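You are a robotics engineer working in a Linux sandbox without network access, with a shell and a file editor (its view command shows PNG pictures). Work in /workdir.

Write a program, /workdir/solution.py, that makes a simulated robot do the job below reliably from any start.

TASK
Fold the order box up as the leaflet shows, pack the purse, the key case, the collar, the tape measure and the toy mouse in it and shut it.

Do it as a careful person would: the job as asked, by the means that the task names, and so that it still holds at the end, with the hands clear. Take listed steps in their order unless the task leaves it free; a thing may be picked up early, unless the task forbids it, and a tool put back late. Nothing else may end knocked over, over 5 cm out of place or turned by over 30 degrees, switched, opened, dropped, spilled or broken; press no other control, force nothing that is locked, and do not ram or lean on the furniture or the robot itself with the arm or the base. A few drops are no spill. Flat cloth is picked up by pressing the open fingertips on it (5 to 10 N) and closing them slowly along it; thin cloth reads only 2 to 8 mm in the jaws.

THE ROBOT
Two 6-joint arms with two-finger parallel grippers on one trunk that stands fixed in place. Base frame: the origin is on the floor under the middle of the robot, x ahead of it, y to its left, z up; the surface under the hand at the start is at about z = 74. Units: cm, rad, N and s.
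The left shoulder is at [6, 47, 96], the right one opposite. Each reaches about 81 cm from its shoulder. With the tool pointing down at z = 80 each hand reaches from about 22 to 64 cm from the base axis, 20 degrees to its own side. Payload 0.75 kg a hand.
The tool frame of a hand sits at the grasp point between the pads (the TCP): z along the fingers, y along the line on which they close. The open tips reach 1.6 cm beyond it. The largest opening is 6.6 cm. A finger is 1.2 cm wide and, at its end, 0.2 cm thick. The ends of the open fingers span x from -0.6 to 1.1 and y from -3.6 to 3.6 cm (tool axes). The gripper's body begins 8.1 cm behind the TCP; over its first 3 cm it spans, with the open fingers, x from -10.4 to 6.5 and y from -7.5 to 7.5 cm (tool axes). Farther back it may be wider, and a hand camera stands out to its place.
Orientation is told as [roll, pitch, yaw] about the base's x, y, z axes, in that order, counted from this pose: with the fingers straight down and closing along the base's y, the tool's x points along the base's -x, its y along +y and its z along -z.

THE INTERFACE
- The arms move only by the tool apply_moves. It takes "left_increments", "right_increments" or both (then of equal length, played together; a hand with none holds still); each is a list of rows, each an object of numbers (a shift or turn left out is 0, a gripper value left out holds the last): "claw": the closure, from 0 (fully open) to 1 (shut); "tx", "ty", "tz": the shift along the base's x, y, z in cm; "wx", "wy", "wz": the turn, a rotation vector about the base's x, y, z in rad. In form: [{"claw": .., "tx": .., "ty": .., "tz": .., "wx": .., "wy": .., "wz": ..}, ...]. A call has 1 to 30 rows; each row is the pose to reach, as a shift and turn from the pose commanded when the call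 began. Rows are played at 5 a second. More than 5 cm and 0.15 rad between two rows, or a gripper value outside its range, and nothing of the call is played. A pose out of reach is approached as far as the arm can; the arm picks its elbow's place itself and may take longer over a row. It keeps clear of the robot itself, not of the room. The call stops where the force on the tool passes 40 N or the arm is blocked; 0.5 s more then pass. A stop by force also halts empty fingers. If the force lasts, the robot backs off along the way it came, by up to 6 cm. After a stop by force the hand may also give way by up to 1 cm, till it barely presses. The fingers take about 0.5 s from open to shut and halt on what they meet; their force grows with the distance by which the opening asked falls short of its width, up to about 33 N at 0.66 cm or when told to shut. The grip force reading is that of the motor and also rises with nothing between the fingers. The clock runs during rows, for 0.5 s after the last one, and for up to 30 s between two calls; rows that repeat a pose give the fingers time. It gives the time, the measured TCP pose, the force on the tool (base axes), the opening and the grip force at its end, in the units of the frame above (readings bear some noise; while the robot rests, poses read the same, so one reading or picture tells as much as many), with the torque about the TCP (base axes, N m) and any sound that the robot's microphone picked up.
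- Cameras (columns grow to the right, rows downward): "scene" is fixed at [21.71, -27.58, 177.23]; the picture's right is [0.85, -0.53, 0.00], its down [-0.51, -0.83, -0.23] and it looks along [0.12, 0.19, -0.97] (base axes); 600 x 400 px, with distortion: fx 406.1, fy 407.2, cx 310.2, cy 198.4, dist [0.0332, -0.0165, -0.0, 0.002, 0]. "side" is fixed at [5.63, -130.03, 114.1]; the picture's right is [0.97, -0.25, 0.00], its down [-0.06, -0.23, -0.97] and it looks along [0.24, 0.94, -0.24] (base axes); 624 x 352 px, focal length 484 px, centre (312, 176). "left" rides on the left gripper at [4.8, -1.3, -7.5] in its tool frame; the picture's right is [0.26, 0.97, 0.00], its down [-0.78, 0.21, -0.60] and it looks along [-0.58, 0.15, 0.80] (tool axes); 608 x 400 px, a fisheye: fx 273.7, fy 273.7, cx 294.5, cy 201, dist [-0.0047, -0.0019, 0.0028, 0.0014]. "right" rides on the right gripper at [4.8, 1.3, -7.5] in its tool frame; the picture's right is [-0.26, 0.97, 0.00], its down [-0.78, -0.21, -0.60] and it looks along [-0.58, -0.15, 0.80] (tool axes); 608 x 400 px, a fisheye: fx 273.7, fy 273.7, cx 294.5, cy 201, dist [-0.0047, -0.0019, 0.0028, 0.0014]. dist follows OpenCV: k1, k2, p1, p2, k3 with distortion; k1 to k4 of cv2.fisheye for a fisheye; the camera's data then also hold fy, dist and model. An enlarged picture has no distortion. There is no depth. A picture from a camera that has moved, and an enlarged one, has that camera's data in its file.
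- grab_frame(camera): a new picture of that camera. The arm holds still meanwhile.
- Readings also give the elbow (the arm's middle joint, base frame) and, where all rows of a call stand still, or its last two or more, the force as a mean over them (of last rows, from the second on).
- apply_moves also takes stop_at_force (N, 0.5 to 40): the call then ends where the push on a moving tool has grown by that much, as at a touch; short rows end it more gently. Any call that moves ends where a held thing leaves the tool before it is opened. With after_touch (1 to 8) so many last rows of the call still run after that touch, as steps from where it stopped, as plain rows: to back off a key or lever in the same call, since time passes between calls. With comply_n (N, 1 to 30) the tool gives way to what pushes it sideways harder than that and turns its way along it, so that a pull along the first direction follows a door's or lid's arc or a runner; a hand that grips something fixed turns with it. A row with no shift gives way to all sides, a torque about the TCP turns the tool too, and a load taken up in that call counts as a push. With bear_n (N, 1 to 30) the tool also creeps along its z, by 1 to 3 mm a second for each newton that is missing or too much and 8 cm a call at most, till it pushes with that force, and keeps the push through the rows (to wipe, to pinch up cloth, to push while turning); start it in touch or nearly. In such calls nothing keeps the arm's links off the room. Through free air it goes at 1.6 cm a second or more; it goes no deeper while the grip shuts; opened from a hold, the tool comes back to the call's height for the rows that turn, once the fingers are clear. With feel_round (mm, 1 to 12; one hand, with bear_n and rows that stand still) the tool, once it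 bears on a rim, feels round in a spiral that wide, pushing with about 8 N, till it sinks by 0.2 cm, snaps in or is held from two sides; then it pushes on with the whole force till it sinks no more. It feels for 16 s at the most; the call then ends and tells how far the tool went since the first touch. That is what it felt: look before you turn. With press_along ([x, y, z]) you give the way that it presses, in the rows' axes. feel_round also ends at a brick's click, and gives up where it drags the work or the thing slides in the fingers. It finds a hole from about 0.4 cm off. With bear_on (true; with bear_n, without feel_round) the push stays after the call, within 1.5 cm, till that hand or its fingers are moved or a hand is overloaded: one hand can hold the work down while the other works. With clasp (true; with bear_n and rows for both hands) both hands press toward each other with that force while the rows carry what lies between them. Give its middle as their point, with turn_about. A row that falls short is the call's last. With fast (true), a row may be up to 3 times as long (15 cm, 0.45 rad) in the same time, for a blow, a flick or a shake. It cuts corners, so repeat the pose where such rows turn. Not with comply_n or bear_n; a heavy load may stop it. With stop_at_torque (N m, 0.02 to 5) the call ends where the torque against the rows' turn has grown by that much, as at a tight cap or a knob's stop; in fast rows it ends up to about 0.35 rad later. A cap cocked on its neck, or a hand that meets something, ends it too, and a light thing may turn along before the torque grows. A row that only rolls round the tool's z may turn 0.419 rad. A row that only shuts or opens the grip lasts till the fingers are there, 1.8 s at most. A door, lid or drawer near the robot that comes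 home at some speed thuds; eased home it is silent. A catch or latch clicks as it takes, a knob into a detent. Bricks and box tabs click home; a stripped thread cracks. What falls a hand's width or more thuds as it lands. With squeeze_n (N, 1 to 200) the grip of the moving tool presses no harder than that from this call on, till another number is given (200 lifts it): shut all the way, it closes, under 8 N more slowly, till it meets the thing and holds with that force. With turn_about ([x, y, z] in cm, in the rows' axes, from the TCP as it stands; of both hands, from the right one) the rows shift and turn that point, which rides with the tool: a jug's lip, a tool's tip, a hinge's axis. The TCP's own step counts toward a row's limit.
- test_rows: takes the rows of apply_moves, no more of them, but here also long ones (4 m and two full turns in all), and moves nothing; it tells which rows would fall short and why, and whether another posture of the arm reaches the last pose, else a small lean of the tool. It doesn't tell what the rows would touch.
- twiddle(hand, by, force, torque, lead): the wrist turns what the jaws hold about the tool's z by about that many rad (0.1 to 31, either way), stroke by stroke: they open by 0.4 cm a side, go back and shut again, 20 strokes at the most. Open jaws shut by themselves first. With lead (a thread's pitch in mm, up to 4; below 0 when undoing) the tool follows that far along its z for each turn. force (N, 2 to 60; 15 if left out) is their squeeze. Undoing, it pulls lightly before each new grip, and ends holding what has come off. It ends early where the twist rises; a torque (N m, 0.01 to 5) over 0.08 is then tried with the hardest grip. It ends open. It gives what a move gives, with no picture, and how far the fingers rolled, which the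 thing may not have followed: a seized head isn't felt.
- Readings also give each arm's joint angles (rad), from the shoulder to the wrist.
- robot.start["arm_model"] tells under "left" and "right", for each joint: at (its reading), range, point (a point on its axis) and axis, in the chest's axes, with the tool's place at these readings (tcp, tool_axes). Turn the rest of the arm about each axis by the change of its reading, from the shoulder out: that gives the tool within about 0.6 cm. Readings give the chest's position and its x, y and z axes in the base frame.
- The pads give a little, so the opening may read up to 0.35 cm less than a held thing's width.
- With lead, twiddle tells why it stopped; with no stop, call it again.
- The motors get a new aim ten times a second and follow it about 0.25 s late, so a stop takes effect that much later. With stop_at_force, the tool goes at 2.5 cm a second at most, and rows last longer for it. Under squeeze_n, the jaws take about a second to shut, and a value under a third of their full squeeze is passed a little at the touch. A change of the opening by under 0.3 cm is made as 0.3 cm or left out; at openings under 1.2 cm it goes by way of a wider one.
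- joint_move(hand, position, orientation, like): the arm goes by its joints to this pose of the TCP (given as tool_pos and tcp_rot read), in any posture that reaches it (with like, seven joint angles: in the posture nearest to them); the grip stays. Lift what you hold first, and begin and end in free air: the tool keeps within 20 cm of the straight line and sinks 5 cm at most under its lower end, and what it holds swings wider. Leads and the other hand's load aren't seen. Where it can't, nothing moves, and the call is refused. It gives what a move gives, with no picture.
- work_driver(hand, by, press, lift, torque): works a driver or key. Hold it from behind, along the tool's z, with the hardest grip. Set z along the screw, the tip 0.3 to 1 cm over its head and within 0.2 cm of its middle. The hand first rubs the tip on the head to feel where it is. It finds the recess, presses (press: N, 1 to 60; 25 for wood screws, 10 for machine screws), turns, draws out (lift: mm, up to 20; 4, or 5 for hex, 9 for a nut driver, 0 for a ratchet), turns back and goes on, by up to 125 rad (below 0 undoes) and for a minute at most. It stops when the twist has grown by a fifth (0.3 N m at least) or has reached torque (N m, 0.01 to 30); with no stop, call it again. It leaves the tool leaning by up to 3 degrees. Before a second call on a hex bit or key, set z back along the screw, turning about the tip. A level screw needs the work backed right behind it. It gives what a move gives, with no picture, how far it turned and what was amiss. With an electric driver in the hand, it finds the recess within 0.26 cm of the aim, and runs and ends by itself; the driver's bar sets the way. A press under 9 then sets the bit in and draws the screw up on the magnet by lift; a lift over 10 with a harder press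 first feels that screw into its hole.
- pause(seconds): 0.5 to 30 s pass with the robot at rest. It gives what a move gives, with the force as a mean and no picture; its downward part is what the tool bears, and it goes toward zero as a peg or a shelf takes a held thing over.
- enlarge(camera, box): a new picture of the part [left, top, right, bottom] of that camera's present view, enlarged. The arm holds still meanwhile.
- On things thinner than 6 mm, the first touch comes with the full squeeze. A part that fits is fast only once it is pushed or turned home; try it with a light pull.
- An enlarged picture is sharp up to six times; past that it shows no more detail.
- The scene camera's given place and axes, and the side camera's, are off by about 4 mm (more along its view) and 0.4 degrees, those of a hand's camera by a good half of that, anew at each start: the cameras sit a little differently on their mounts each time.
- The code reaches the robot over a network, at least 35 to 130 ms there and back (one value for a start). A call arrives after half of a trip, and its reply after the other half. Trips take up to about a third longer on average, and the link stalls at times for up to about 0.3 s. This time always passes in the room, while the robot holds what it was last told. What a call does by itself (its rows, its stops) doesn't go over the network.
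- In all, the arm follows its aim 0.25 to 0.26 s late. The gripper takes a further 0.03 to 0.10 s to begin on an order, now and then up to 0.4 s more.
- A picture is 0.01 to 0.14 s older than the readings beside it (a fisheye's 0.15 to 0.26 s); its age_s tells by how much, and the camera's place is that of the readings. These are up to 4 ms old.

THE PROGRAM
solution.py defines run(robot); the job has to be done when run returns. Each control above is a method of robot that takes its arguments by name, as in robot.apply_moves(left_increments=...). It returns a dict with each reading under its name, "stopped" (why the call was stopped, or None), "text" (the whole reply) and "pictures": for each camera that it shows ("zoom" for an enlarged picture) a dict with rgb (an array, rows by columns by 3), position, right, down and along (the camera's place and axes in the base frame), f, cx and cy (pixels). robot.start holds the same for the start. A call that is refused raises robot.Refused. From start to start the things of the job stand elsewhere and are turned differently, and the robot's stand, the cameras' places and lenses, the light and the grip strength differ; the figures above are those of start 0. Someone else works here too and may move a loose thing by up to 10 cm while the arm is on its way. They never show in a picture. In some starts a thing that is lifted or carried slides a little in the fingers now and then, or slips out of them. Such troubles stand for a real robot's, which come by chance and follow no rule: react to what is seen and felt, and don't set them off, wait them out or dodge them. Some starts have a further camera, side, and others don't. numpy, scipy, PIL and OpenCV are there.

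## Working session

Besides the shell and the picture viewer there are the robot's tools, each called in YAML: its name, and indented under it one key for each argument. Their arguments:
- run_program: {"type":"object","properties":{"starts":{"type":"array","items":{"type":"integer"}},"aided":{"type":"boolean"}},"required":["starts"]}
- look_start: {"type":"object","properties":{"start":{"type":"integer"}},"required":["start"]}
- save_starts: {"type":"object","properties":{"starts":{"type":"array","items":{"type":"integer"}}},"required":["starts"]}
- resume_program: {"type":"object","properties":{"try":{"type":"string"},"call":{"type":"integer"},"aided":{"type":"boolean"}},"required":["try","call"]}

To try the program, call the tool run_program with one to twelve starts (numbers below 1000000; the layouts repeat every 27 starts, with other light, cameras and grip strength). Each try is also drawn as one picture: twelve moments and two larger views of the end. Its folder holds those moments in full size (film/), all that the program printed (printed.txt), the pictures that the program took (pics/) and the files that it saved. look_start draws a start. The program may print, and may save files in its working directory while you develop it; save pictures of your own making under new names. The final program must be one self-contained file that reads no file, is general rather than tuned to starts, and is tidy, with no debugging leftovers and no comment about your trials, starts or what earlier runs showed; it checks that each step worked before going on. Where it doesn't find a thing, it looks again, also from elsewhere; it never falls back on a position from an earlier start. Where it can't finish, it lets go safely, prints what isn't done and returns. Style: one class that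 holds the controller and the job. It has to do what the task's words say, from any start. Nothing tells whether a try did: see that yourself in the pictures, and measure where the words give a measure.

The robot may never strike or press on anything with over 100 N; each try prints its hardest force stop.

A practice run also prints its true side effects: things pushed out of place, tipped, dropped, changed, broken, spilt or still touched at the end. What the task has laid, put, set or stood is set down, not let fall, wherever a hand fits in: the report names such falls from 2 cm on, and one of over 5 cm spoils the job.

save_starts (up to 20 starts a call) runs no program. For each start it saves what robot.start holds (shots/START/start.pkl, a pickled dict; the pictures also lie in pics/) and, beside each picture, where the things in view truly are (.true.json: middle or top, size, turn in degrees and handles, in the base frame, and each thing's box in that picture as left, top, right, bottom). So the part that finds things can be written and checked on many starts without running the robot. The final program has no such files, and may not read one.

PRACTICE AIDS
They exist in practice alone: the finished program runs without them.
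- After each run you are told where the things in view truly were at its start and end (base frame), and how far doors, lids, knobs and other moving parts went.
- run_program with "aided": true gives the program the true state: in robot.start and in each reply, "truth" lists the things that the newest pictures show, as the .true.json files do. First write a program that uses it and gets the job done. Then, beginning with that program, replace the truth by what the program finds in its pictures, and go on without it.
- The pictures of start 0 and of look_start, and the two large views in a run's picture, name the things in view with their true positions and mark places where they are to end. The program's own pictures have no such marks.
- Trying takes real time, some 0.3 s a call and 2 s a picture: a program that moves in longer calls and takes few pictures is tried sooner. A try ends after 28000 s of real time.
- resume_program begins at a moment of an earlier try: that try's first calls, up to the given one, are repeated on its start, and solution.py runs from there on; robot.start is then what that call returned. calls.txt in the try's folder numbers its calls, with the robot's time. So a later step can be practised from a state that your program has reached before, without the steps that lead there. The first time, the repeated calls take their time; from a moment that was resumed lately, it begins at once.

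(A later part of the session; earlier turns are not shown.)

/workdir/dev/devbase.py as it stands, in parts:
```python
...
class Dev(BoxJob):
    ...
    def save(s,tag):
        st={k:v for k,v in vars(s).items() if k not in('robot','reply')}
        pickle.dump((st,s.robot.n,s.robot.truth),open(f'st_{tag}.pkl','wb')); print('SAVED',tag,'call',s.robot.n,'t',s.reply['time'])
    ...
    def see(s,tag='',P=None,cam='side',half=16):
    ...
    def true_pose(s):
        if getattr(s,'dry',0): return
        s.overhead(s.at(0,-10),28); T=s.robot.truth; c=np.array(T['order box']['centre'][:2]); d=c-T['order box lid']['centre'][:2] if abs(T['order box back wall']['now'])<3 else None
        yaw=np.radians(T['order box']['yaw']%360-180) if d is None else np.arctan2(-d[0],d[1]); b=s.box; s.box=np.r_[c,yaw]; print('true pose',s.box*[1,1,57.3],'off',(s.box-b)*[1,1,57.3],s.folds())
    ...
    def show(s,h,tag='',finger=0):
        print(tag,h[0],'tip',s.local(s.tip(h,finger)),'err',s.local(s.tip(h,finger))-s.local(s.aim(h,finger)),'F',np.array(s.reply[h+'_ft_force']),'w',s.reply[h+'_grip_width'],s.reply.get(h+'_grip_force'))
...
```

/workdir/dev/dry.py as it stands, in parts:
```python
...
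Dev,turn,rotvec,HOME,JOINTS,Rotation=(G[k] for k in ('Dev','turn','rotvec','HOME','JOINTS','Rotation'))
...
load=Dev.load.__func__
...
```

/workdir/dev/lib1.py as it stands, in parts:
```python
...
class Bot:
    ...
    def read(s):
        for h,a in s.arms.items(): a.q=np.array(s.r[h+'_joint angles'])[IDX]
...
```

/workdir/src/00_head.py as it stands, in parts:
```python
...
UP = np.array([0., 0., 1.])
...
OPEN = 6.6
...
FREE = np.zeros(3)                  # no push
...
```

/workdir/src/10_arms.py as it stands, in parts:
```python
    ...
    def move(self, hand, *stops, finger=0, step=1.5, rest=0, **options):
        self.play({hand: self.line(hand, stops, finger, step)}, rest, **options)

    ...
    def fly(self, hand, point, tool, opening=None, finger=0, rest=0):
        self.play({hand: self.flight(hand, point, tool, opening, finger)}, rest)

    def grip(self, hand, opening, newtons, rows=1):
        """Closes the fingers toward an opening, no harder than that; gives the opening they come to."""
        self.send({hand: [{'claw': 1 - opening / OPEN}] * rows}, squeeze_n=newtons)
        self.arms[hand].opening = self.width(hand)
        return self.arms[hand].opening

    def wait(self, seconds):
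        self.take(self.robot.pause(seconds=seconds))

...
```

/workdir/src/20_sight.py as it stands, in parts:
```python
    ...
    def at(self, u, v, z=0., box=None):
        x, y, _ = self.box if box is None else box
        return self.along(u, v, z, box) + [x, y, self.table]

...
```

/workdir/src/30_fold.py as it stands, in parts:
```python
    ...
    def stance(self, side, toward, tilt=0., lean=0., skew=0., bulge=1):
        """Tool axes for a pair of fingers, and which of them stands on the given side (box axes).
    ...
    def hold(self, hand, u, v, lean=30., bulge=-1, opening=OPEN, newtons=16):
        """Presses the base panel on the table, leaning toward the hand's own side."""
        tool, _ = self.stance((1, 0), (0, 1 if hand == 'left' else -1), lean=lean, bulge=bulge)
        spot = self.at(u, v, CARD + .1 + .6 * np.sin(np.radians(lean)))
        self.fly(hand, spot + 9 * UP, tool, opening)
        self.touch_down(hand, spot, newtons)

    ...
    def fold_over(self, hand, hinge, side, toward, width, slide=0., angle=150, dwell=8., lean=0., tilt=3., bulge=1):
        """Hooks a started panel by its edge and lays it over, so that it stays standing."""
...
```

```bash
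cd /workdir; cat src/30_fold.py; cat dev/devbase.py dev/x3.py dev/mk.sh
```

```text
    # ---------------------------------------------------------------- folding

    def stance(self, side, toward, tilt=0., lean=0., skew=0., bulge=1):
        """Tool axes for a pair of fingers, and which of them stands on the given side (box axes).

        tilt lowers that finger, lean lays the hand over toward the second direction, skew turns it
        about the upright; the hand's bulge points that way too (1) or the other way (-1).
        """
        tilt, lean, skew = np.radians([tilt, lean, skew])
        side, toward = self.along(*side), self.along(*toward)
        out, over = side * np.cos(skew) + toward * np.sin(skew), toward * np.cos(skew) - side * np.sin(skew)
        back = (UP * np.cos(tilt) + out * np.sin(tilt)) * np.cos(lean) + over * np.sin(lean)
        tool = axes(-back, out * np.cos(tilt) - UP * np.sin(tilt))
        return (tool, 1) if tool[:, 0] @ toward * bulge < 0 else (tool * [-1, -1, 1], -1)

    def leaning(self, hand, point, lean):
        """Tool axes of a hand that leans toward its shoulder, its bulge on the upper side."""
        home = unit((self.arms[hand].point[1] - point) * [1, 1, 0])
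        tool = axes(-UP * np.cos(np.radians(lean)) - home * np.sin(np.radians(lean)), np.cross(UP, home))
        return tool if tool[:, 0] @ home > 0 else tool * [-1, -1, 1]

    def shift_blank(self, place, front=11):
        """Slides the flat blank to a place, a fingertip of each hand pressing on it."""
        spots = {'left': (0, front), 'right': (0, -18)}
        tools = {hand: self.leaning(hand, self.at(*spots[hand]), 25 if hand == 'left' else 10) for hand in HANDS}
        self.play({hand: self.flight(hand, self.at(*spots[hand], 7), tools[hand], 0) for hand in HANDS})
        self.play({hand: self.line(hand, [self.at(*spots[hand], 1.2)], step=2.5) for hand in HANDS})
        self.play({hand: self.line(hand, [(self.at(*spots[hand], .3), None, None, -9 * UP)], step=.4) for hand in HANDS})
        travel = {hand: self.at(*spots[hand], 0, place) - self.at(*spots[hand]) for hand in HANDS}
        count = int(max(map(np.linalg.norm, travel.values())) / .8) + 1
        between = [self.box + (place - self.box) * share for share in np.arange(1, count + 1) / count]
        self.play({hand: [self.line(hand, [(self.at(*spots[hand], .3, box), None, None, 4 * unit(travel[hand]) - 9 * UP)],
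                                    step=99)[-1] for box in between] for hand in HANDS})
        self.box = np.array(place, float)
        short = {hand: (self.aim(hand) - self.tip(hand)) * [1, 1, 0] for hand in HANDS}
        print('  short',short)
        self.play({hand: self.line(hand, [self.aim(hand) + short[hand]], step=.5) for hand in HANDS}, rest=1)
        self.play({hand: self.line(hand, [(self.at(*spots[hand], height), None, None, FREE) for height in (.8, 8)])
                   for hand in HANDS})

    def touch_down(self, hand, point, newtons, finger=0):
        """Sets a fingertip on a surface near this point and presses so hard; gives the point of touch."""
        self.move(hand, point + .9 * UP, finger=finger, step=3)
        self.move(hand, point + .1 * UP, (point, None, None, -newtons * UP), finger=finger, step=.45)
        return np.r_[point[:2], self.tip(hand, finger)[2]]

    def insist(self, hand, point, direction, finger=0, most=22):
        """Pushes harder along a direction till the fingertip has come as far as this point."""
        push = max(self.arms[hand].push @ direction, 0)
        for _ in range(5):
            short = (point - self.tip(hand, finger)) @ direction
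            if short < .12 or push >= most:
                break
            push = min(push + 2 + 7 * short, most)
            self.move(hand, (point, None, None, push * direction), finger=finger, rest=1)

    def hold(self, hand, u, v, lean=30., bulge=-1, opening=OPEN, newtons=16):
        """Presses the base panel on the table, leaning toward the hand's own side."""
        tool, _ = self.stance((1, 0), (0, 1 if hand == 'left' else -1), lean=lean, bulge=bulge)
        spot = self.at(u, v, CARD + .1 + .6 * np.sin(np.radians(lean)))
        self.fly(hand, spot + 9 * UP, tool, opening)
        self.touch_down(hand, spot, newtons)

    def crack(self, hand, edge, side, width, toward, bulge=1, roll=30, span=.72):
        """Starts a flat panel's crease; True if the panel was held to the end.

        One fingertip pins the card behind the crease, the other bites on the cut edge, and the hand rolls
        over the first.  A short first stroke leaves the edge a little off the table for a better bite.
        """
        def tool(tilt):
            return self.stance(side, toward, tilt, 0, 0, bulge)[0]

        def roll_to(*tilts, rest=0):
            self.move(hand, *((pivot, tool(tilt), None, press) for tilt in tilts), finger=-outer, step=9, rest=rest)

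        def twist():
            return np.cross(out, UP) @ self.reply[hand + '_torque']

        arm, out, outer = self.arms[hand], self.along(*side), self.stance(side, toward, 0, 0, 0, bulge)[1]
        spot, press, level, held = self.at(*edge, .1) + .4 * out, -18 * UP - 2 * out, 3.4, False
        self.fly(hand, spot + 7 * UP, tool(level), min(OPEN, width + span), outer)
        try:
            self.touch_down(hand, spot, 7, outer)
            self.move(hand, (spot - .7 * out, None, None, -7 * UP - 4 * out), finger=outer, step=.3)
            spot = np.r_[self.tip(hand, outer)[:2], spot[2]]
            level = 2.4
            self.move(hand, (spot, None, None, press), (spot, tool(level)), finger=outer)
            first = twist(); log=[first]
            while level > -.5 and twist() > max(first - .4, -.35):      # till the inner fingertip takes the load
                level -= .3
                self.move(hand, (spot, tool(level)), finger=outer); log.append(twist())
            print('  level',round(level,1),np.round(log,1))
            self.grip(hand, width - .1, 8)
            pivot = np.r_[self.tip(hand, -outer)[:2], self.table + .25]
            roll_to(level - .8, level - 1.6)
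            self.peek(hand,'first',edge,outer)
            self.move(hand, (pivot, None, min(OPEN, arm.opening + .45)), finger=-outer, rest=3)
            roll_to(level - .7, level + .2)
            self.peek(hand,'back',edge,outer)
            self.grip(hand, width - .3, 14)
            self.peek(hand,'bite',edge,outer)
            roll_to(*(level - np.array([1, 2.5, 4, 6])), *np.arange(-7, -roll - 1, -3), rest=8)
            held = self.reply[hand + '_grip_force'] > 2.5
            self.peek(hand,'rolled',edge,outer)
        except Trouble:
            pass
        pivot = self.tip(hand, -outer)
        self.move(hand, (pivot, None, min(OPEN, arm.opening + .5), FREE), (pivot + .8 * UP, None, OPEN),
                  pivot + 8 * UP + 2 * out, finger=-outer)
        self.grip(hand, OPEN, 200)
        return held

    def fold_over(self, hand, hinge, side, toward, width, slide=0., angle=150, dwell=8., lean=0., tilt=3., bulge=1):
        """Hooks a started panel by its edge and lays it over, so that it stays standing."""
        def ray(degrees):
            return out * np.cos(np.radians(degrees)) + UP * np.sin(np.radians(degrees))

        tool, finger = self.stance(side, toward, tilt, lean, 0, bulge)
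        hinge, out, over = self.at(*hinge, .1 + .6 * np.sin(np.radians(lean))), self.along(*side), self.along(*toward)
        self.fly(hand, hinge + (width + .8) * out + 8 * UP, tool, OPEN, finger)
        self.move(hand, hinge + (width + .8) * out + 1.5 * UP, finger=finger, step=3)
        reach = width - 1.2
        self.move(hand, hinge + (width + .8) * out + .5 * UP, hinge + (width - .7) * out + .6 * UP,
                  *(hinge + width * ray(degrees) - .8 * out - 1.2 * UP for degrees in (30, 45, 60)),
                  (hinge + reach * ray(80) + slide * over, None, 2.5),
                  *(hinge + reach * ray(degrees) + slide * over for degrees in (105, 130, angle)), finger=finger, step=.9)
        self.insist(hand, hinge + reach * ray(angle) + slide * over, ray(angle + 90), finger)
        d=self.tip(hand,finger)-hinge; print('  tip angle',round(np.degrees(np.arctan2(d[2],d@out))),'r',round(np.hypot(d[2],d@out),1),'push',np.linalg.norm(self.arms[hand].push).round())
        self.see('  over', hinge, half=9)
        self.wait(dwell)
        self.move(hand, *((hinge + radius * ray(degrees) + slide * over, None, None, FREE)
                          for radius, degrees in ((reach, 125), (width + 1.5, 105), (width + 3, 95))), finger=finger)
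        self.see('  free', hinge, half=9)

    def fold_ear(self, hand, su, sv, lean, dwell=3.):
        """Sweeps an ear round with the outer fingertip, low down, then squeezes it toward its wall."""
        def spot(beyond, inside):
            return self.at((9.1 - inside) * su, (8.25 + beyond) * sv, 1.7)

        tilted, outer = self.stance((su, 0), (0, sv), 4, lean)
        tool = self.stance((su, 0), (0, sv), 0, lean)[0]
        self.fly(hand, spot(2.8, -4.3) + 7 * UP, tilted, OPEN, outer)
        self.move(hand, spot(2.8, -4.3), finger=outer)
        self.move(hand, *(spot(4.5 * np.cos(angle), 4.5 * np.sin(angle)) for angle in np.radians(range(-25, 101, 25))),
                  (spot(-.6, 2.5), tool, 2.), spot(1.1, 2.5), finger=outer, step=.9)
        self.move(hand, (spot(1.1, -1.8), None, 6.3), (spot(-1.5, -1.5), None, 5.8), (spot(-2.5, -.3), None, 3.8),
                  (spot(-3.4, 0), None, 2.2), finger=outer, step=.9)
        self.see('  squeezed', spot(0, 0), half=9)
        self.wait(dwell)
        self.move(hand, (spot(-2.5, -.2), None, 3.8), (spot(-1.5, -.4), None, 4.8), (spot(1.5, -1), None, 5.4),
                  spot(2.5, -1), spot(4, -1) + 7 * UP, finger=outer, step=1.2)
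        self.see('  free', spot(0, 0), half=9)

    def raise_front(self, hand='left'):
        """Hooks the inner wall's edge and lifts the front wall against the ears, which sets its crease."""
        def arc(radius, degrees):
            return self.at(0, 8.45 + radius * np.cos(np.radians(degrees)), radius * np.sin(np.radians(degrees)))

        tool, outer = self.stance((0, 1), (-1, 0), 30, 0, 0, -1)
        self.fly(hand, self.at(0, 20.6, 7), tool, OPEN, outer)
        self.move(hand, self.at(0, 20.6, 1.5), finger=outer, step=3)
        self.move(hand, self.at(0, 20.6, .4), self.at(0, 18.2, .5), arc(9.7, 15),
                  *(arc(9.6, degrees) for degrees in (30, 45, 60, 75, 90, 102)), finger=outer, step=.9)
        self.see('  up', self.at(0, 8, 4), half=11)
        self.wait(2)
        self.move(hand, arc(9.6, 75), arc(10.5, 55), arc(14, 48), finger=outer, step=2)
        self.see('  free', self.at(0, 10, 4), half=11)

    def roll_front(self, hand='left', lean=14.):
        """Rolls the inner wall over the ears with one finger while the other backs the wall; pinches the tabs home."""
        def stop(v, z, tilt, opening, newtons=0.):
            return self.at(0, v, z), self.stance((0, 1), (-1, 0), tilt, lean, 0, -1)[0], opening, -newtons * UP

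        inner = -self.stance((0, 1), (-1, 0), 0, 0, 0, -1)[1]
        self.fly(hand, *stop(17.5, 8, 12, 5.4)[:3], inner)
        self.move(hand, self.at(0, 14, 8), self.at(0, 10.5, 9.2), stop(6.4, 9.7, 12, 5.6), stop(4.9, 8.7, 12, 5.6),
                  stop(4, 7.2, 11, 5.6), finger=inner, step=.9)
        self.move(hand, stop(3.8, 5.6, 10, 5.2), stop(4.2, 4.2, 6, 4.5), stop(5, 2.6, 3, 3.7, 4), stop(6, 1.5, 0, 2.6, 4),
                  stop(6.2, .5, 0, 2.4, 8), finger=inner, step=.5, rest=1)
        self.see('  low', self.at(0, 8, 4), half=11); self.show(hand,'  ',inner)
        # The tabs have to ride over the base, so the finger pushes at the very foot and lifts a little.
        self.move(hand, stop(6.2, .5, 0, 2.4), stop(7, .65, 0, 1.55), stop(7.9, .7, 0, .6), finger=inner, step=.3, rest=2)
        self.grip(hand, 0, 200)
        self.see('  pinched', self.at(0, 8, 4), half=11); self.show(hand,'  ',inner)
        self.grip(hand, 3, 200)
        self.move(hand, self.at(0, 8.2, 8))
        self.see('  free', self.at(0, 8, 4), half=11)
        top = self.at(0, 8.2, 5.5)
        self.fly(hand, top + 2.5 * UP, self.stance((1, 0), (0, 1), lean=5)[0], 0)
        self.touch_down(hand, top, 20)
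        self.see('  seated', self.at(0, 8, 4), half=11)
        self.move(hand, (top + 4 * UP, None, None, FREE))
        self.see('  free', self.at(0, 8, 4), half=11)

import pickle
np.set_printoptions(precision=2, suppress=True, linewidth=170)
class Counting:
    """robot proxy that counts calls and keeps the truth"""
    def __init__(s, robot, n=0, truth=None):
        s._r=robot; s.n=n; s.truth=truth or {}; s.start=robot.start; s.Refused=robot.Refused; s._note(robot.start)
    def _note(s,r):
        for t in r.get('truth',[]): s.truth[t['name']]=t
    def __getattr__(s,k):
        f=getattr(s._r,k)
        def call(**kw):
            r=f(**kw); s.n+=1; s._note(r)
            if k=='apply_moves':
                odd=[l for l in r['text'].split('\n') if l and not l.startswith(('left_','right_','chest','time','stops so far','left joints','right joints'))]
                if odd: print('NOTE',s.n,odd)
            return r
        return call
class Dev(BoxJob):
    carrying=False
    def save(s,tag):
        st={k:v for k,v in vars(s).items() if k not in('robot','reply')}
        pickle.dump((st,s.robot.n,s.robot.truth),open(f'st_{tag}.pkl','wb')); print('SAVED',tag,'call',s.robot.n,'t',s.reply['time'])
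    @classmethod
    def load(c,robot,run,tag):
        st,n,truth=pickle.load(open(f'/workdir/runs/{run}/st_{tag}.pkl','rb'))
        s=c.__new__(c); s.__dict__.update(st); s.robot=Counting(robot,n,truth); s.reply=robot.start
        for h,a in s.arms.items():
            if not hasattr(a,'last'): s.settle(h)
            if not hasattr(a,'lost'): a.lost=False
        return s
    def folds(s):
        return ' '.join(''.join(w[0] for w in k[10:].split()).upper()+str(round(v['now'])) for k,v in sorted(s.robot.truth.items(),key=lambda kv:kv[0].split()[-1]) if 'now' in v and abs(v['now'])>1.5)
    def see(s,tag='',P=None,cam='side',half=16):
        c=s.__dict__.get('side') if cam=='side' else None
        P=s.at(0,0,2) if P is None else P
        if c is None: s.overhead(P,half)
        else:
            size=np.array(c.image.shape[1::-1],float); h=size*min(.5,c.fx*half/np.linalg.norm(P-c.position)/size[1])
            m=np.clip(project(c,P),h,size-h); s.robot.enlarge(camera='side',box=np.r_[m-h,m+h].round().astype(int).tolist())
        t=s.robot.truth.get('order box',{})
        print(tag,t.get('centre'),round(t.get('yaw',0)%360-180),t.get('tilt'),s.folds())
    def true_pose(s):
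        if getattr(s,'dry',0): return
        s.overhead(s.at(0,-10),28); T=s.robot.truth; c=np.array(T['order box']['centre'][:2]); d=c-T['order box lid']['centre'][:2] if abs(T['order box back wall']['now'])<3 else None
        yaw=np.radians(T['order box']['yaw']%360-180) if d is None else np.arctan2(-d[0],d[1]); b=s.box; s.box=np.r_[c,yaw]; print('true pose',s.box*[1,1,57.3],'off',(s.box-b)*[1,1,57.3],s.folds())
    def peek(s,h,tag,edge,outer):
        if getattr(s,'dry',0) or not getattr(s,'verbose',0): return
        s.overhead(s.at(*edge),9); o,i=s.local(s.tip(h,outer)),s.local(s.tip(h,-outer)); k=int(abs(edge[1])>15 and abs(edge[0])<9)
        n={(1,0):['left side'],(-1,0):['right side'],(1,1):['left lid wing'],(-1,1):['right lid wing']}[(np.sign(edge[0]),int(edge[1]<-15))] if not k else ['wall top','inner wall'] if edge[1]>0 else ['lid flap']
        print(f'  {tag:6s}',[s.robot.truth['order box '+m]['now'] for m in n],f'O {o[k]:.2f} {o[2]:.2f} I {i[k]:.2f} {i[2]:.2f} w {s.reply[h+"_grip_width"]:.2f} g {s.reply[h+"_grip_force"]:.1f} F {np.linalg.norm(s.reply[h+"_ft_force"]):.0f}')
    def show(s,h,tag='',finger=0):
        print(tag,h[0],'tip',s.local(s.tip(h,finger)),'err',s.local(s.tip(h,finger))-s.local(s.aim(h,finger)),'F',np.array(s.reply[h+'_ft_force']),'w',s.reply[h+'_grip_width'],s.reply.get(h+'_grip_force'))
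def fresh(robot):
    j=Dev(Counting(robot))
    if 'side' in robot.start['pictures']: j.side=j.camera(robot.start['pictures']['side'])
    return j
def run(robot):
    j=Dev.load(robot,'060_start4','g'); at=j.at; dry=getattr(j,'dry',0); j.verbose=0
    j.shift_blank(np.array([38.7,7,0]),front=1.5); j.move('right',at(0,-32,14),step=3); j.true_pose()
    j.hold('left',-2,-18.5,31,1,opening=2,newtons=20); j.save('h')
    print('near'); j.fold_over('right',(-8.8,-26.5),(-1,0),(0,-1),4.65,lean=14,angle=142,dwell=5)
    print('far'); j.fold_over('right',(8.8,-26),(1,0),(0,-1),4.65,lean=12,angle=142,dwell=5)
    print('flap'); j.fold_over('right',(4,-30.1),(0,-1),(1,0),4.6,lean=5,tilt=20,angle=160,dwell=10)
    j.move('left',(at(-2,-18.5,.8),None,None,FREE),at(0,-12,12),step=3); j.see('done'); j.park(*HANDS); j.true_pose(); j.save('l')
#!/bin/bash
cd /workdir; cat src/[0-8]*.py dev/devbase.py dev/$1.py > solution.py; python3 -m py_compile solution.py
```

```bash
cd /workdir; ls runs/061_start4 runs/061_start4/pics; cat runs/061_start4/printed.txt; cat dev/mont.py; cat dev/x2.py dev/x1.py
```

```text
runs/061_start4:
calls.txt
film
film.png
pics
printed.txt
solution.py
st_h.pkl
st_l.pkl

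runs/061_start4/pics:
350_zoom.json
350_zoom.png
359_zoom.json
359_zoom.png
362_zoom.json
362_zoom.png
366_zoom.json
366_zoom.png
369_zoom.json
369_zoom.png
375_zoom.json
375_zoom.png
378_zoom.json
378_zoom.png
380_zoom.json
380_zoom.png
383_zoom.json
383_zoom.png
  short {'left': array([ 0.12,  0.06, -0.  ]), 'right': array([-0.15, -0.05, -0.  ])}
true pose [38.9   5.9   0.26] off [ 0.2  -1.1   0.26] RFE90 LFE90 RBE85 LBE87 LF13 RS90 LS89 WT88 FW90 IW92 RLW15 LLW12
SAVED h call 300 t 585.7
near
  tip angle 142 r 3.6 push 3.0
  over [38.4, 6.5, 74.1] 3 0 RFE90 LFE90 RBE85 LBE87 LF13 RS90 LS89 WT88 FW90 IW92 RLW128 LLW12
  free [38.4, 6.5, 74.1] 3 0 RFE90 LFE90 RBE85 LBE87 LF13 RS90 LS89 WT88 FW90 IW92 RLW75 LLW12
far
  tip angle 145 r 3.5 push 0.0
  over [38.4, 6.5, 74.1] 3 0 RFE90 LFE90 RBE85 LBE87 LF13 RS90 LS89 WT88 FW90 IW92 RLW75 LLW10
  free [38.4, 6.5, 74.1] 3 0 RFE90 LFE90 RBE85 LBE87 LF13 RS90 LS89 WT88 FW90 IW92 RLW75 LLW10
flap
  tip angle 162 r 3.6 push 3.0
  over [38.3, 6.5, 74.1] 3 0 RFE90 LFE90 RBE85 LBE87 LF158 RS90 LS89 WT88 FW90 IW92 RLW75 LLW10
  free [38.3, 6.5, 74.1] 3 0 RFE90 LFE90 RBE85 LBE87 LF96 RS90 LS89 WT88 FW90 IW92 RLW75 LLW10
done [38.3, 6.5, 74.1] 3 0 RFE90 LFE90 RBE85 LBE87 LF96 RS90 LS89 WT88 FW90 IW92 RLW75 LLW10
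true pose [38.3   6.5   3.14] off [-0.6   0.6   2.87] RFE90 LFE90 RBE85 LBE87 LF96 RS90 LS89 WT88 FW90 IW92 RLW75 LLW10
SAVED l call 328 t 651.2
#!/usr/bin/env python3
# mont.py run [cols] [scale] [selection...]  -> dev/v.png
import sys,glob,cv2,numpy as np,os
run=sorted(glob.glob(f'/workdir/runs/*{sys.argv[1]}_*'))[-1] if not os.path.isdir(sys.argv[1]) else sys.argv[1]
cols=int(sys.argv[2]); sc=float(sys.argv[3])
fs=[f for f in sorted(glob.glob(run+'/pics/*.png'),key=lambda f:int(os.path.basename(f).split('_')[0])) if not os.path.basename(f).startswith('000')]
sel=sys.argv[4:]
if sel:
    out=[]
    for s in sel:
        if ':' in s:
            a=[int(x) if x else None for x in s.split(':')]; out+=fs[slice(*a)]
        elif s.lstrip('-').isdigit(): out.append(fs[int(s)])
        else: out+=sorted(glob.glob(run+'/'+s))
    fs=out
W,H=int(610*sc),int(400*sc); ims=[]
for f in fs:
    im=cv2.imread(f); k=min(W/im.shape[1],H/im.shape[0]); im=cv2.resize(im,None,fx=k,fy=k,interpolation=cv2.INTER_AREA)
    t=np.zeros((H,W,3),np.uint8); t[:im.shape[0],:im.shape[1]]=im[:H,:W]
    cv2.putText(t,os.path.basename(f)[:-4],(3,14),0,0.45,(0,0,255),1); ims.append(t)
while len(ims)%cols: ims.append(np.zeros((H,W,3),np.uint8))
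cv2.imwrite('/workdir/dev/v.png',np.vstack([np.hstack(ims[i:i+cols]) for i in range(0,len(ims),cols)]))
print(run,len(fs))
def run(robot):
    j=Dev.load(robot,'054_start4','c'); at=j.at; dry=getattr(j,'dry',0); j.verbose=0
    def refit(runs=OUTLINE):
        if not dry: b=j.box.copy(); print('refit',j.locate(j.overhead(at(0,-7),30),runs),(j.box-b)*[1,1,57])
    FLAT=OUTLINE[6:]
    print('near'); j.fold_over('right',(-9.1,-2),(-1,0),(0,-1),5.43,slide=4,lean=6,tilt=8,angle=149,dwell=18); refit(FLAT)
    print('far'); j.fold_over('right',(9.1,-3),(1,0),(0,-1),5.43,slide=2,lean=16,angle=149,dwell=29); refit(FLAT)
    j.save('w')
    for su in (1,-1):
        print('ear',su); j.fold_ear('right',su,-1,18); refit(FLAT)
    j.save('e')
    j.move('left',(at(0,5,.6),None,None,FREE),at(0,8,12),step=3)
    j.hold('right',0,-3.6,35,1,opening=0,newtons=18); j.see('held'); j.save('r')
    for su in (-1,1):
        print('ear',su); j.fold_ear('left',su,1,30 if su>0 else 20)
    j.save('f')
    j.raise_front(); j.save('u')
    j.roll_front(); j.save('g')
def run(robot):
    import time
    j=fresh(robot)
    for h in HANDS: j.synchronise(h)
    j.park(*HANDS); j.find_blank(); print('blank',j.box,np.degrees(j.box[2]))
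    for h,sg in (('left',1),('right',-1)):
        views=[]
        for (u,v,z,lean,yaw) in [(-8,13,15,0,-70),(4,12,14,20,-130),(3,10,14,30,-80),(-10,7,14,20,10),(-6,20,12,0,-110),(-10,10,14,0,-20)]:
            views.append((h,j.at(u,v*sg-(6 if sg<0 else 0),z),turn([-sg*np.radians(lean),0,0])@turn(np.radians(yaw*sg)*UP)@HOME))
        t=time.time(); j.survey(views); j.park(h)
    print('box',j.box,np.degrees(j.box[2]),'table',j.table,'scene',j.scene_error[:3],np.degrees(j.scene_error[3:]),len(j.views),'misfit',np.sqrt((j.misfit**2).mean(1)))
    for h,a in j.arms.items(): print(h,np.degrees(a.error[:18]).reshape(3,6),a.error[18:21])
    j.save('a')
```

View /workdir/start0/pics/000_scene.png

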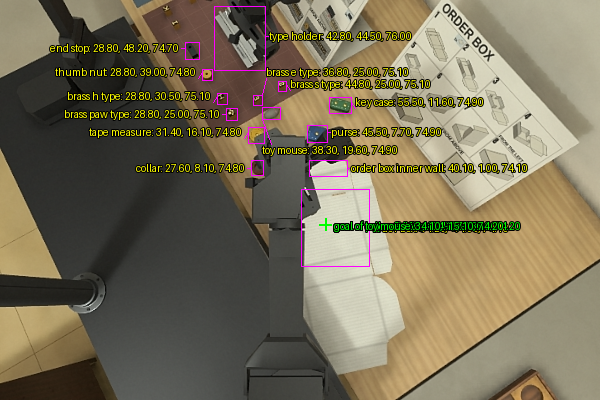

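```bash
cd /workdir; python3 dev/mont.py 061 3 0.8; cat dev/dry.py
```

```text
/workdir/runs/061_start4 9
#!/usr/bin/env python3
# dry run of solution.py: kinematics only. usage: dry.py RUN TAG  (state), checks reach, row limits and clearances
import sys,pickle,runpy,numpy as np
sys.dont_write_bytecode=True
G=runpy.run_path('/workdir/solution.py'); G=G['run'].__globals__
Dev,turn,rotvec,HOME,JOINTS,Rotation=(G[k] for k in ('Dev','turn','rotvec','HOME','JOINTS','Rotation'))
def grid(x,y,z):
    g=np.stack(np.meshgrid(*[np.linspace(a,b,max(2,int((b-a)/1.5)+1)) for a,b in (x,y,z)],indexing='ij'),-1)
    m=np.zeros(g.shape[:3],bool); m[[0,-1]]=1; m[:,[0,-1]]=1; m[:,:,[0,-1]]=1; return g[m]
BODY=np.r_[grid((-2.5,2.5),(-7.5,7.5),(-11,-8.1)),grid((-10.4,-5),(-3,3),(-15,-9.5)),grid((2.5,6.5),(-3,3),(-11,-8.1)),grid((-3,3),(-3,3),(-22,-11))]
def cloud(j,h,q,w):
    p=j.forward(j.arms[h],q); f=[]
    for z in np.arange(1.6,-8.2,-1.):
        d=min(1.6-z,6.5)*.36
        f+=[[x,s*y,z] for s in(1,-1) for x in(-.35-d,.25,.85+d) for y in(w/2,w/2+.2+d)]
    e,wr=p.points[2],p.points[4]; fa=np.array([wr+(e-wr)*t+d for t in np.linspace(0,1,10) for d in np.r_[np.eye(3),-np.eye(3)]*3])
    return p.tcp+np.array(f)@p.tool.T,np.r_[p.tcp+BODY@p.tool.T,fa]
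from scipy.spatial import cKDTree
class Dry:
    Refused=RuntimeError
    def __init__(s): s.start={'time':0,'pictures':{}}; s.t=0; s.j=None; s.log=[]
    def bind(s,j):
        s.j=j; s.cmd={h:a.origin for h,a in j.arms.items()}; s.q={h:a.command.copy() for h,a in j.arms.items()}; s.w={h:a.opening for h,a in j.arms.items()}
        s.way={h:a.way.copy() for h,a in j.arms.items()}; s.rd={h:a.read.copy() for h,a in j.arms.items()}; j.reply=s.reply()
    def reply(s):
        r={'time':s.t,'stopped':None,'text':''}
        for h,a in s.j.arms.items():
            q=np.zeros(7); q[JOINTS]=s.rd[h]; p=s.j.forward(a,s.rd[h])
            r.update({h+'_joint angles':q,h+'_tool_pos':p.tcp,h+'_tcp_rot':Rotation.from_matrix(p.tool@HOME).as_euler('xyz'),h+'_ft_force':np.zeros(3),h+'_torque':np.zeros(3),h+'_grip_width':s.w[h],h+'_grip_force':5.})
        return r
    def apply_moves(s,**kw):
        j=s.j; rows={h:kw[h+'_increments'] for h in j.arms if h+'_increments' in kw}; n=len(next(iter(rows.values()))); last=dict(s.cmd); worst=[99,99,99,99]
        for i in range(n):
            for h in rows:
                r=rows[h][i]; a=j.arms[h]; g=lambda *k:np.array([r.get(x,0) for x in k]); p=s.cmd[h][0]+g('tx','ty','tz'); R=turn(g('wx','wy','wz'))@s.cmd[h][1]
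                if np.linalg.norm(p-last[h][0])>5 or np.linalg.norm(rotvec(R@last[h][1].T))>.15: print('  !! ROW TOO LONG',h,i,np.linalg.norm(p-last[h][0]),np.linalg.norm(rotvec(R@last[h][1].T)))
                last[h]=p,R; q=j.inverse(a,p,R,s.q[h])
                if q is None: print('  !! command out of reach',h,p); continue
                s.q[h]=q; wt=j.forward(a,q).weight; s.rd[h]=np.clip(s.rd[h],q+j.lag(np.ones(6),wt),q+j.lag(-np.ones(6),wt))
                if 'claw' in r: s.w[h]=6.6*(1-r['claw'])
                worst[3]=min(worst[3],q[2])
            C={h:cloud(j,h,s.rd[h]+j.deviation(a.error,0,j.forward(a,s.rd[h]).weight),s.w[h]) for h,a in j.arms.items()}
            worst[0]=min(worst[0],cKDTree(np.vstack(C['left'])).query(np.vstack(C['right']))[0].min())
            for h in rows:
                B=C[h][1]; worst[1]=min(worst[1],B[:,2].min()-74); A=np.vstack(C[h]); worst[2]=min(worst[2],np.maximum(A[:,0]-17.5,A[:,2]-82).min())
        s.cmd=last; s.t+=n*.2+.6
        if worst[0]<3 or worst[1]<2 or worst[2]<1.5 or worst[3]<.5: print(f'  !! t={s.t:.0f} hands {worst[0]:.1f} table {worst[1]:.1f} platform {worst[2]:.1f} elbow {worst[3]:.2f}',list(rows))
        return s.reply()
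    def pause(s,seconds): s.t+=seconds; return s.reply()
    def joint_move(s,hand,position,orientation):
        s.cmd[hand]=np.array(position),Rotation.from_euler('xyz',orientation).as_matrix()@HOME; s.rd[hand]=s.q[hand]=s.j.inverse(s.j.arms[hand],*s.cmd[hand],s.q[hand]); return s.reply()
load=Dev.load.__func__
def dload(c,robot,run,tag):
    j=load(c,robot,run,tag); robot.bind(j); return j
Dev.load=classmethod(dload); Dev.dry=True
Dev.see=lambda s,tag='',*a,**k:print('see',tag,f't={s.reply["time"]:.0f}')
Dev.show=lambda *a,**k:None; Dev.save=lambda s,t:None; Dev.refit=lambda s,*a,**k:True
r=Dry(); G['run'](r); print('dry end t=',r.t)
```

View /workdir/dev/v.png

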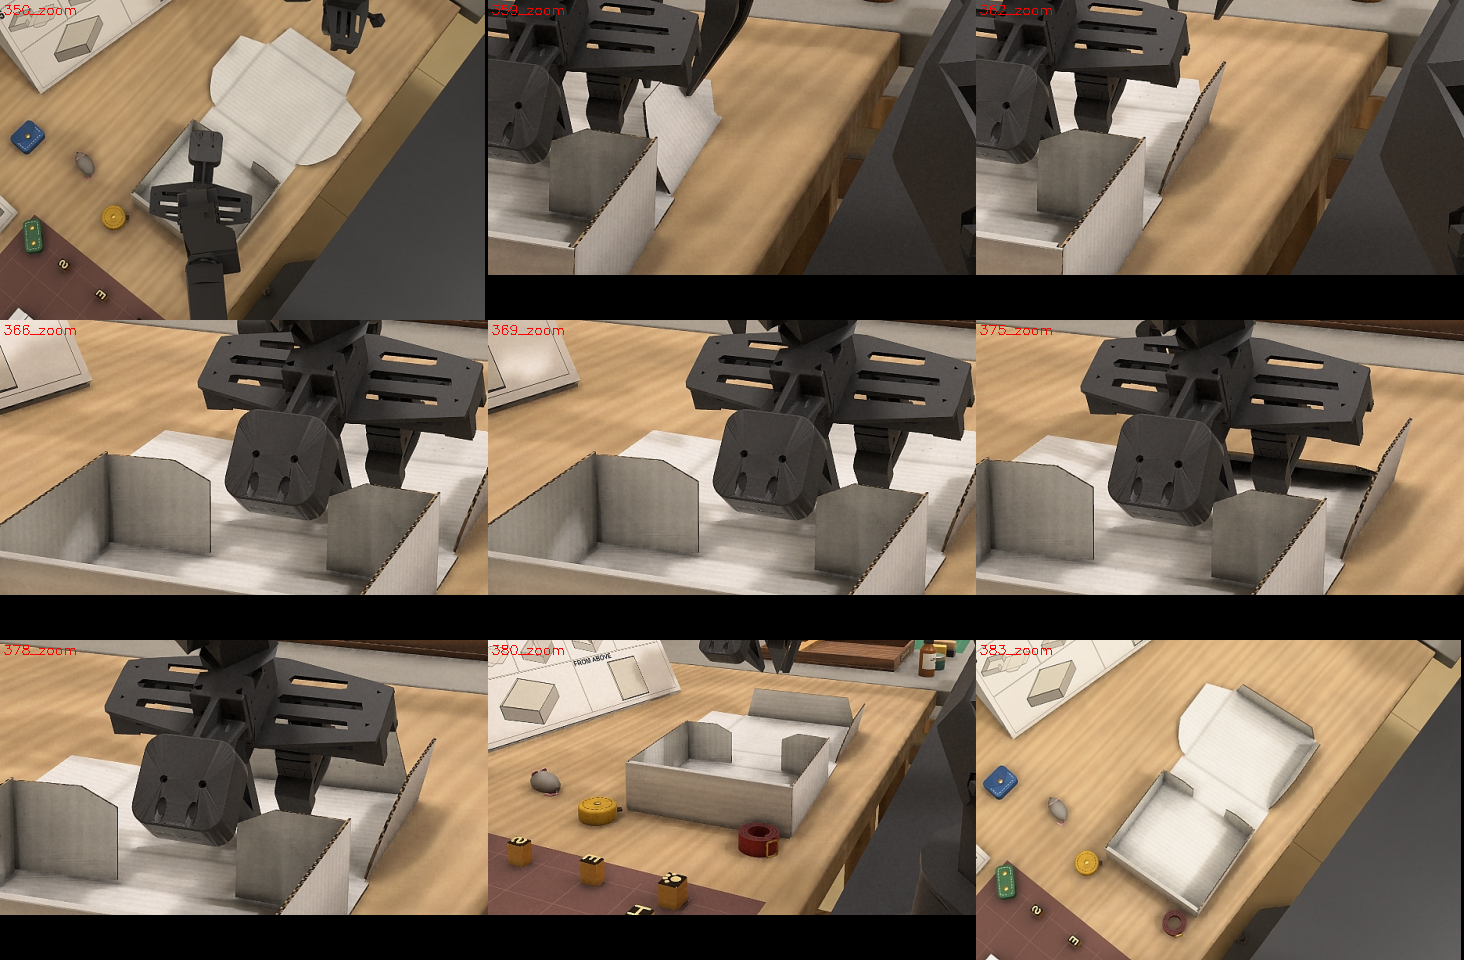

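```bash
cd /workdir; python3 - <<'E'
import re
p='src/30_fold.py'; s=open(p).read()
s=s.replace("""        self.fly(hand, hinge + (width + .8) * out + 8 * UP, tool, OPEN, finger)
        self.move(hand, hinge + (width + .8) * out + 1.5 * UP, finger=finger, step=3)
        reach = width - 1.2
        self.move(hand, hinge + (width + .8) * out + .5 * UP, hinge + (width - .7) * out + .6 * UP,
""","""        self.fly(hand, hinge + (width + 1.1) * out + 8 * UP, tool, OPEN, finger)
        self.move(hand, hinge + (width + 1.1) * out + 1.5 * UP, finger=finger, step=3)
        reach = width - 1.2
        self.move(hand, hinge + (width + 1.1) * out + .1 * UP, hinge + (width + .1) * out + .1 * UP,
                  hinge + (width - .7) * out + .5 * UP,
""")
s+='''
    def lift_lid(self, hand='right'):
        """Pinches the tuck flap and starts the back wall's crease, then pushes the lid upright from beneath."""
        def swung(length, height, degrees):
            c, s = np.cos(np.radians(degrees)), np.sin(np.radians(degrees))
            return self.at(0, -8.45 - length * c + height * s, length * s + height * c)

        def tool(tilt):
            return self.stance((0, 1), (-1, 0), tilt, 0, 0, -1)[0]

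        self.fly(hand, swung(21.4, 8, 0), tool(3), 4.5)
        self.move(hand, swung(21.4, 2.2, 0))
        self.grip(hand, 0, 15)
        self.see('  pinched', self.at(0, -18, 6), half=18); self.show(hand)
        self.move(hand, *((swung(21.4, 2.2, degrees), tool(degrees + 3)) for degrees in (10, 20, 30, 42)), rest=8)
        self.see('  lifted', self.at(0, -18, 6), half=18); self.show(hand)
        self.grip(hand, OPEN, 200)
        self.move(hand, swung(22.5, 7, 42), (swung(28, 8, 42), tool(20)), step=2.5)
        self.see('  free', self.at(0, -18, 6), half=18)
        pusher = self.stance((1, 0), (0, -1), lean=50)[0]
        self.fly(hand, self.at(0, -34, 12), pusher, 0)
        self.move(hand, self.at(0, -33, 2.5), self.at(0, -26, 2.5), step=2.5)
        self.see('  under', self.at(0, -18, 6), half=18)
        self.move(hand, *(swung(17.5, 0, degrees) for degrees in (20, 35, 50, 65, 80, 95, 105)), step=2)
        self.see('  up', self.at(0, -10, 10), half=18)
        self.wait(8)
        self.move(hand, swung(18, 0, 80), swung(20, 0, 50), swung(27, 0, 35), step=2.5)
        self.see('  free', self.at(0, -10, 10), half=18)
'''
open(p,'w').write(s)
E
cat > dev/x3.py <<'E'
def run(robot):
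    j=Dev.load(robot,'061_start4','l'); at=j.at; dry=getattr(j,'dry',0); j.verbose=0
    j.hold('left',0,-18,31,1,opening=4.5,newtons=22)
    print('far'); j.fold_over('right',(8.8,-25),(1,0),(0,-1),4.65,lean=12,angle=142,dwell=5)
    j.move('left',(at(0,-18,.8),None,None,FREE),at(0,-12,12),step=3); j.true_pose()
    j.hold('left',0,-1,28,1,opening=4.5,newtons=18); j.save('m')
    j.lift_lid(); j.save('n')
E
dev/mk.sh x3; python3 dev/dry.py 2>&1 | grep "!!\|dry\|Error\|Trouble\|see"
```

```text
  !! t=8 hands 40.9 table 1.3 platform 12.3 elbow 0.83 ['left']
see   over t=18
see   free t=25
  !! t=28 hands 5.4 table 1.4 platform 12.3 elbow 0.83 ['left']
see   pinched t=39
see   lifted t=43
  File "/workdir/dev/dry.py", line 58, in <module>
    r=Dry(); G['run'](r); print('dry end t=',r.t)
    raise Trouble(f'the {hand} hand does not reach {tcp.round(1)}')
<run_path>.Trouble: the right hand does not reach [ 39.6 -12.8  95.4]
```

```bash
cd /workdir; sed -i 's/for degrees in (10, 20, 30, 42)), rest=8)/for degrees in (10, 20, 30, 38)), rest=8)/; s/tool(degrees + 3)) for/tool(degrees * .85 + 3)) for/; s/self.move(hand, swung(22.5, 7, 42), (swung(28, 8, 42), tool(20)), step=2.5)/self.move(hand, (swung(22.5, 6, 36), tool(25)), (swung(28, 7, 32), tool(5)), step=2.5)/' src/30_fold.py; dev/mk.sh x3; python3 dev/dry.py 2>&1 | grep "!!\|dry\|Error\|Trouble\|see"
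```

```text
  !! t=8 hands 40.9 table 1.3 platform 12.3 elbow 0.83 ['left']
see   over t=18
see   free t=25
  !! t=28 hands 5.4 table 1.4 platform 12.3 elbow 0.83 ['left']
see   pinched t=39
see   lifted t=43
see   free t=47
  !! t=53 hands 25.2 table 1.5 platform 15.1 elbow 2.02 ['right']
see   under t=53
  !! t=57 hands 5.7 table 1.4 platform 14.1 elbow 1.51 ['right']
see   up t=57
see   free t=69
dry end t= 68.6
```

resume_program:
  try: "061_start4"
  call: 328
  aided: true

```text
start 4: the program ran to its end; ended at 725 s after 33 calls; force stops 0; side effects: order box is still touched; picture: runs/062_start4/film.png
truly, at the start (base frame, cm): order box middle [42.6, -7.2, 74.1], turned 177.0 degrees; purse middle [69.6, 16.9, 74.9], turned -94.0 degrees; order box inside top [42.6, -7.3, 74.2], turned 177.0 degrees; key case middle [57.1, 29.5, 74.9], turned 137.0 degrees; collar middle [30.9, 17.4, 74.8], turned 144.0 degrees; tape measure middle [48.4, 18.5, 74.8], turned -140.0 degrees; toy mouse middle [58.8, 14.4, 74.9], turned -17.0 degrees; brass paw type middle [33.8, 30.0, 75.1], turned -90.0 degrees; brass e type middle [41.8, 30.0, 75.1], turned -90.0 degrees; brass h type middle [33.8, 35.5, 75.1], turned -90.0 degrees; brass s type middle [49.8, 30.0, 75.1], turned -90.0 degrees; order box right side middle [30.8, -6.6, 74.1], turned to 0.0 degrees (shut 90.0, open 0.0); thumb nut middle [33.8, 44.0, 74.8], turned -90.0 degrees; order box right front ear middle [31.4, 4.5, 74.1], turned to -0.0 degrees (shut 90.0, open 0.0); order box front wall middle [43.2, 4.0, 74.1], turned to -0.0 degrees (shut 90.0, open 0.0); order box wall top middle [43.3, 6.9, 74.1], turned to -0.0 degrees (shut 90.0, open 0.0)
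truly, at the end (base frame, cm): order box middle [38.2, 7.0, 74.1], turned -177.0 degrees; purse middle [69.6, 16.9, 74.9], turned -94.0 degrees; order box inside top [38.3, 6.9, 74.2], turned -177.0 degrees; key case middle [57.1, 29.5, 74.9], turned 137.0 degrees; collar middle [30.9, 17.4, 74.8], turned 144.0 degrees; tape measure middle [48.4, 18.5, 74.8], turned -140.0 degrees; toy mouse middle [58.8, 14.4, 74.9], turned -17.0 degrees; order box inner wall middle [37.8, 14.9, 76.9], turned to 91.7 degrees (shut 90.0, open 0.0); order box front wall middle [37.8, 15.4, 76.8], turned to 89.5 degrees (shut 90.0, open 0.0); order box right side middle [29.2, 6.5, 76.8], turned to 90.1 degrees (shut 90.0, open 0.0); order box wall top middle [37.8, 15.2, 79.5], turned to 87.6 degrees (shut 90.0, open 0.0); order box left side middle [47.4, 7.4, 76.8], turned to 89.1 degrees (shut 90.0, open 0.0); order box right back ear middle [32.5, -1.8, 76.8], turned to 84.6 degrees (shut 90.0, open 0.0); order box right front ear middle [31.7, 14.9, 76.8], turned to 89.6 degrees (shut 90.0, open 0.0); order box left back ear middle [44.9, -1.1, 76.8], turned to 87.1 degrees (shut 90.0, open 0.0); order box left front ear middle [44.0, 15.5, 76.8], turned to 89.6 degrees (shut 90.0, open 0.0)
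truly, parts that move: order box right side turns from 90 (shut) to 0 (open) degrees: 0 at the start, 0 to 90.2 on the way, 90.1 at the end; order box right front ear turns from 90 (shut) to 0 (open) degrees: -0 at the start, -0 to 89.6 on the way, 89.6 at the end; order box front wall turns from 90 (shut) to 0 (open) degrees: -0 at the start, -0 to 89.5 on the way, 89.5 at the end; order box wall top turns from 90 (shut) to 0 (open) degrees: -0 at the start, -0 to 87.6 on the way, 87.6 at the end; order box inner wall turns from 90 (shut) to 0 (open) degrees: 91.7 at the start, 91.6 to 91.7 on the way, 91.7 at the end; order box left front ear turns from 90 (shut) to 0 (open) degrees: 89.6 at the start, 89.6 to 89.6 on the way, 89.6 at the end; order box left back ear turns from 90 (shut) to 0 (open) degrees: 87.8 at the start, 87.1 to 87.8 on the way, 87.1 at the end; order box right back ear turns from 90 (shut) to 0 (open) degrees: 85.2 at the start, 84.6 to 85.2 on the way, 84.6 at the end
far
  tip angle 146 r 3.7 push 4.0
  over [38.3, 6.7, 74.1] 3 0 RFE90 LFE90 RBE85 LBE87 LF96 RS90 LS89 WT88 FW90 IW92 RLW75 LLW149
  free [38.3, 6.7, 74.1] 3 0 RFE90 LFE90 RBE85 LBE87 LF96 RS90 LS89 WT88 FW90 IW92 RLW75 LLW87
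true pose [38.2   6.8   2.61] off [-0.1   0.3  -0.52] RFE90 LFE90 RBE85 LBE87 LF96 RS90 LS89 WT88 FW90 IW92 RLW75 LLW87
SAVED m call 344 t 685.4
  pinched [38.2, 6.8, 74.1] 3 0 RFE90 LFE90 RBE85 LBE87 LF93 RS90 LS89 WT88 FW90 IW92 RLW75 LLW87
 r tip [ -0.14 -29.84   2.07] err [-0.14  0.01 -0.13] F [-0.3  0.3  5.5] w 0.08 32.2
  lifted [38.2, 6.8, 74.1] 3 0 RFE90 LFE90 RBE85 LBE87 LF80 L26 RS90 LS89 WT88 FW90 IW92 RLW75 LLW87
 r tip [ -0.09 -23.85  14.89] err [-0.09  0.11 -0.02] F [-7.4 -9.8  0.9] w 0.08 32.2
  free [38.2, 6.8, 74.1] 3 0 RFE90 LFE90 RBE85 LBE87 LF80 L26 RS90 LS89 WT88 FW90 IW92 RLW75 LLW87
  under [38.3, 7.0, 74.1] 3 0 RFE90 LFE90 RBE85 LBE87 LF152 RS90 LS89 WT88 FW90 IW92 RLW75 LLW87
  up [38.2, 7.0, 74.1] 3 0 RFE90 LFE90 RBE85 LBE87 LF152 RS90 LS89 WT88 FW90 IW92 RLW75 LLW87
  free [38.2, 7.0, 74.1] 3 0 RFE90 LFE90 RBE85 LBE87 LF152 RS90 LS89 WT88 FW90 IW92 RLW75 LLW87
SAVED n call 361 t 725.2
```

```bash
cd /workdir; python3 dev/mont.py 062 3 0.8
```

```text
/workdir/runs/062_start4 10
```

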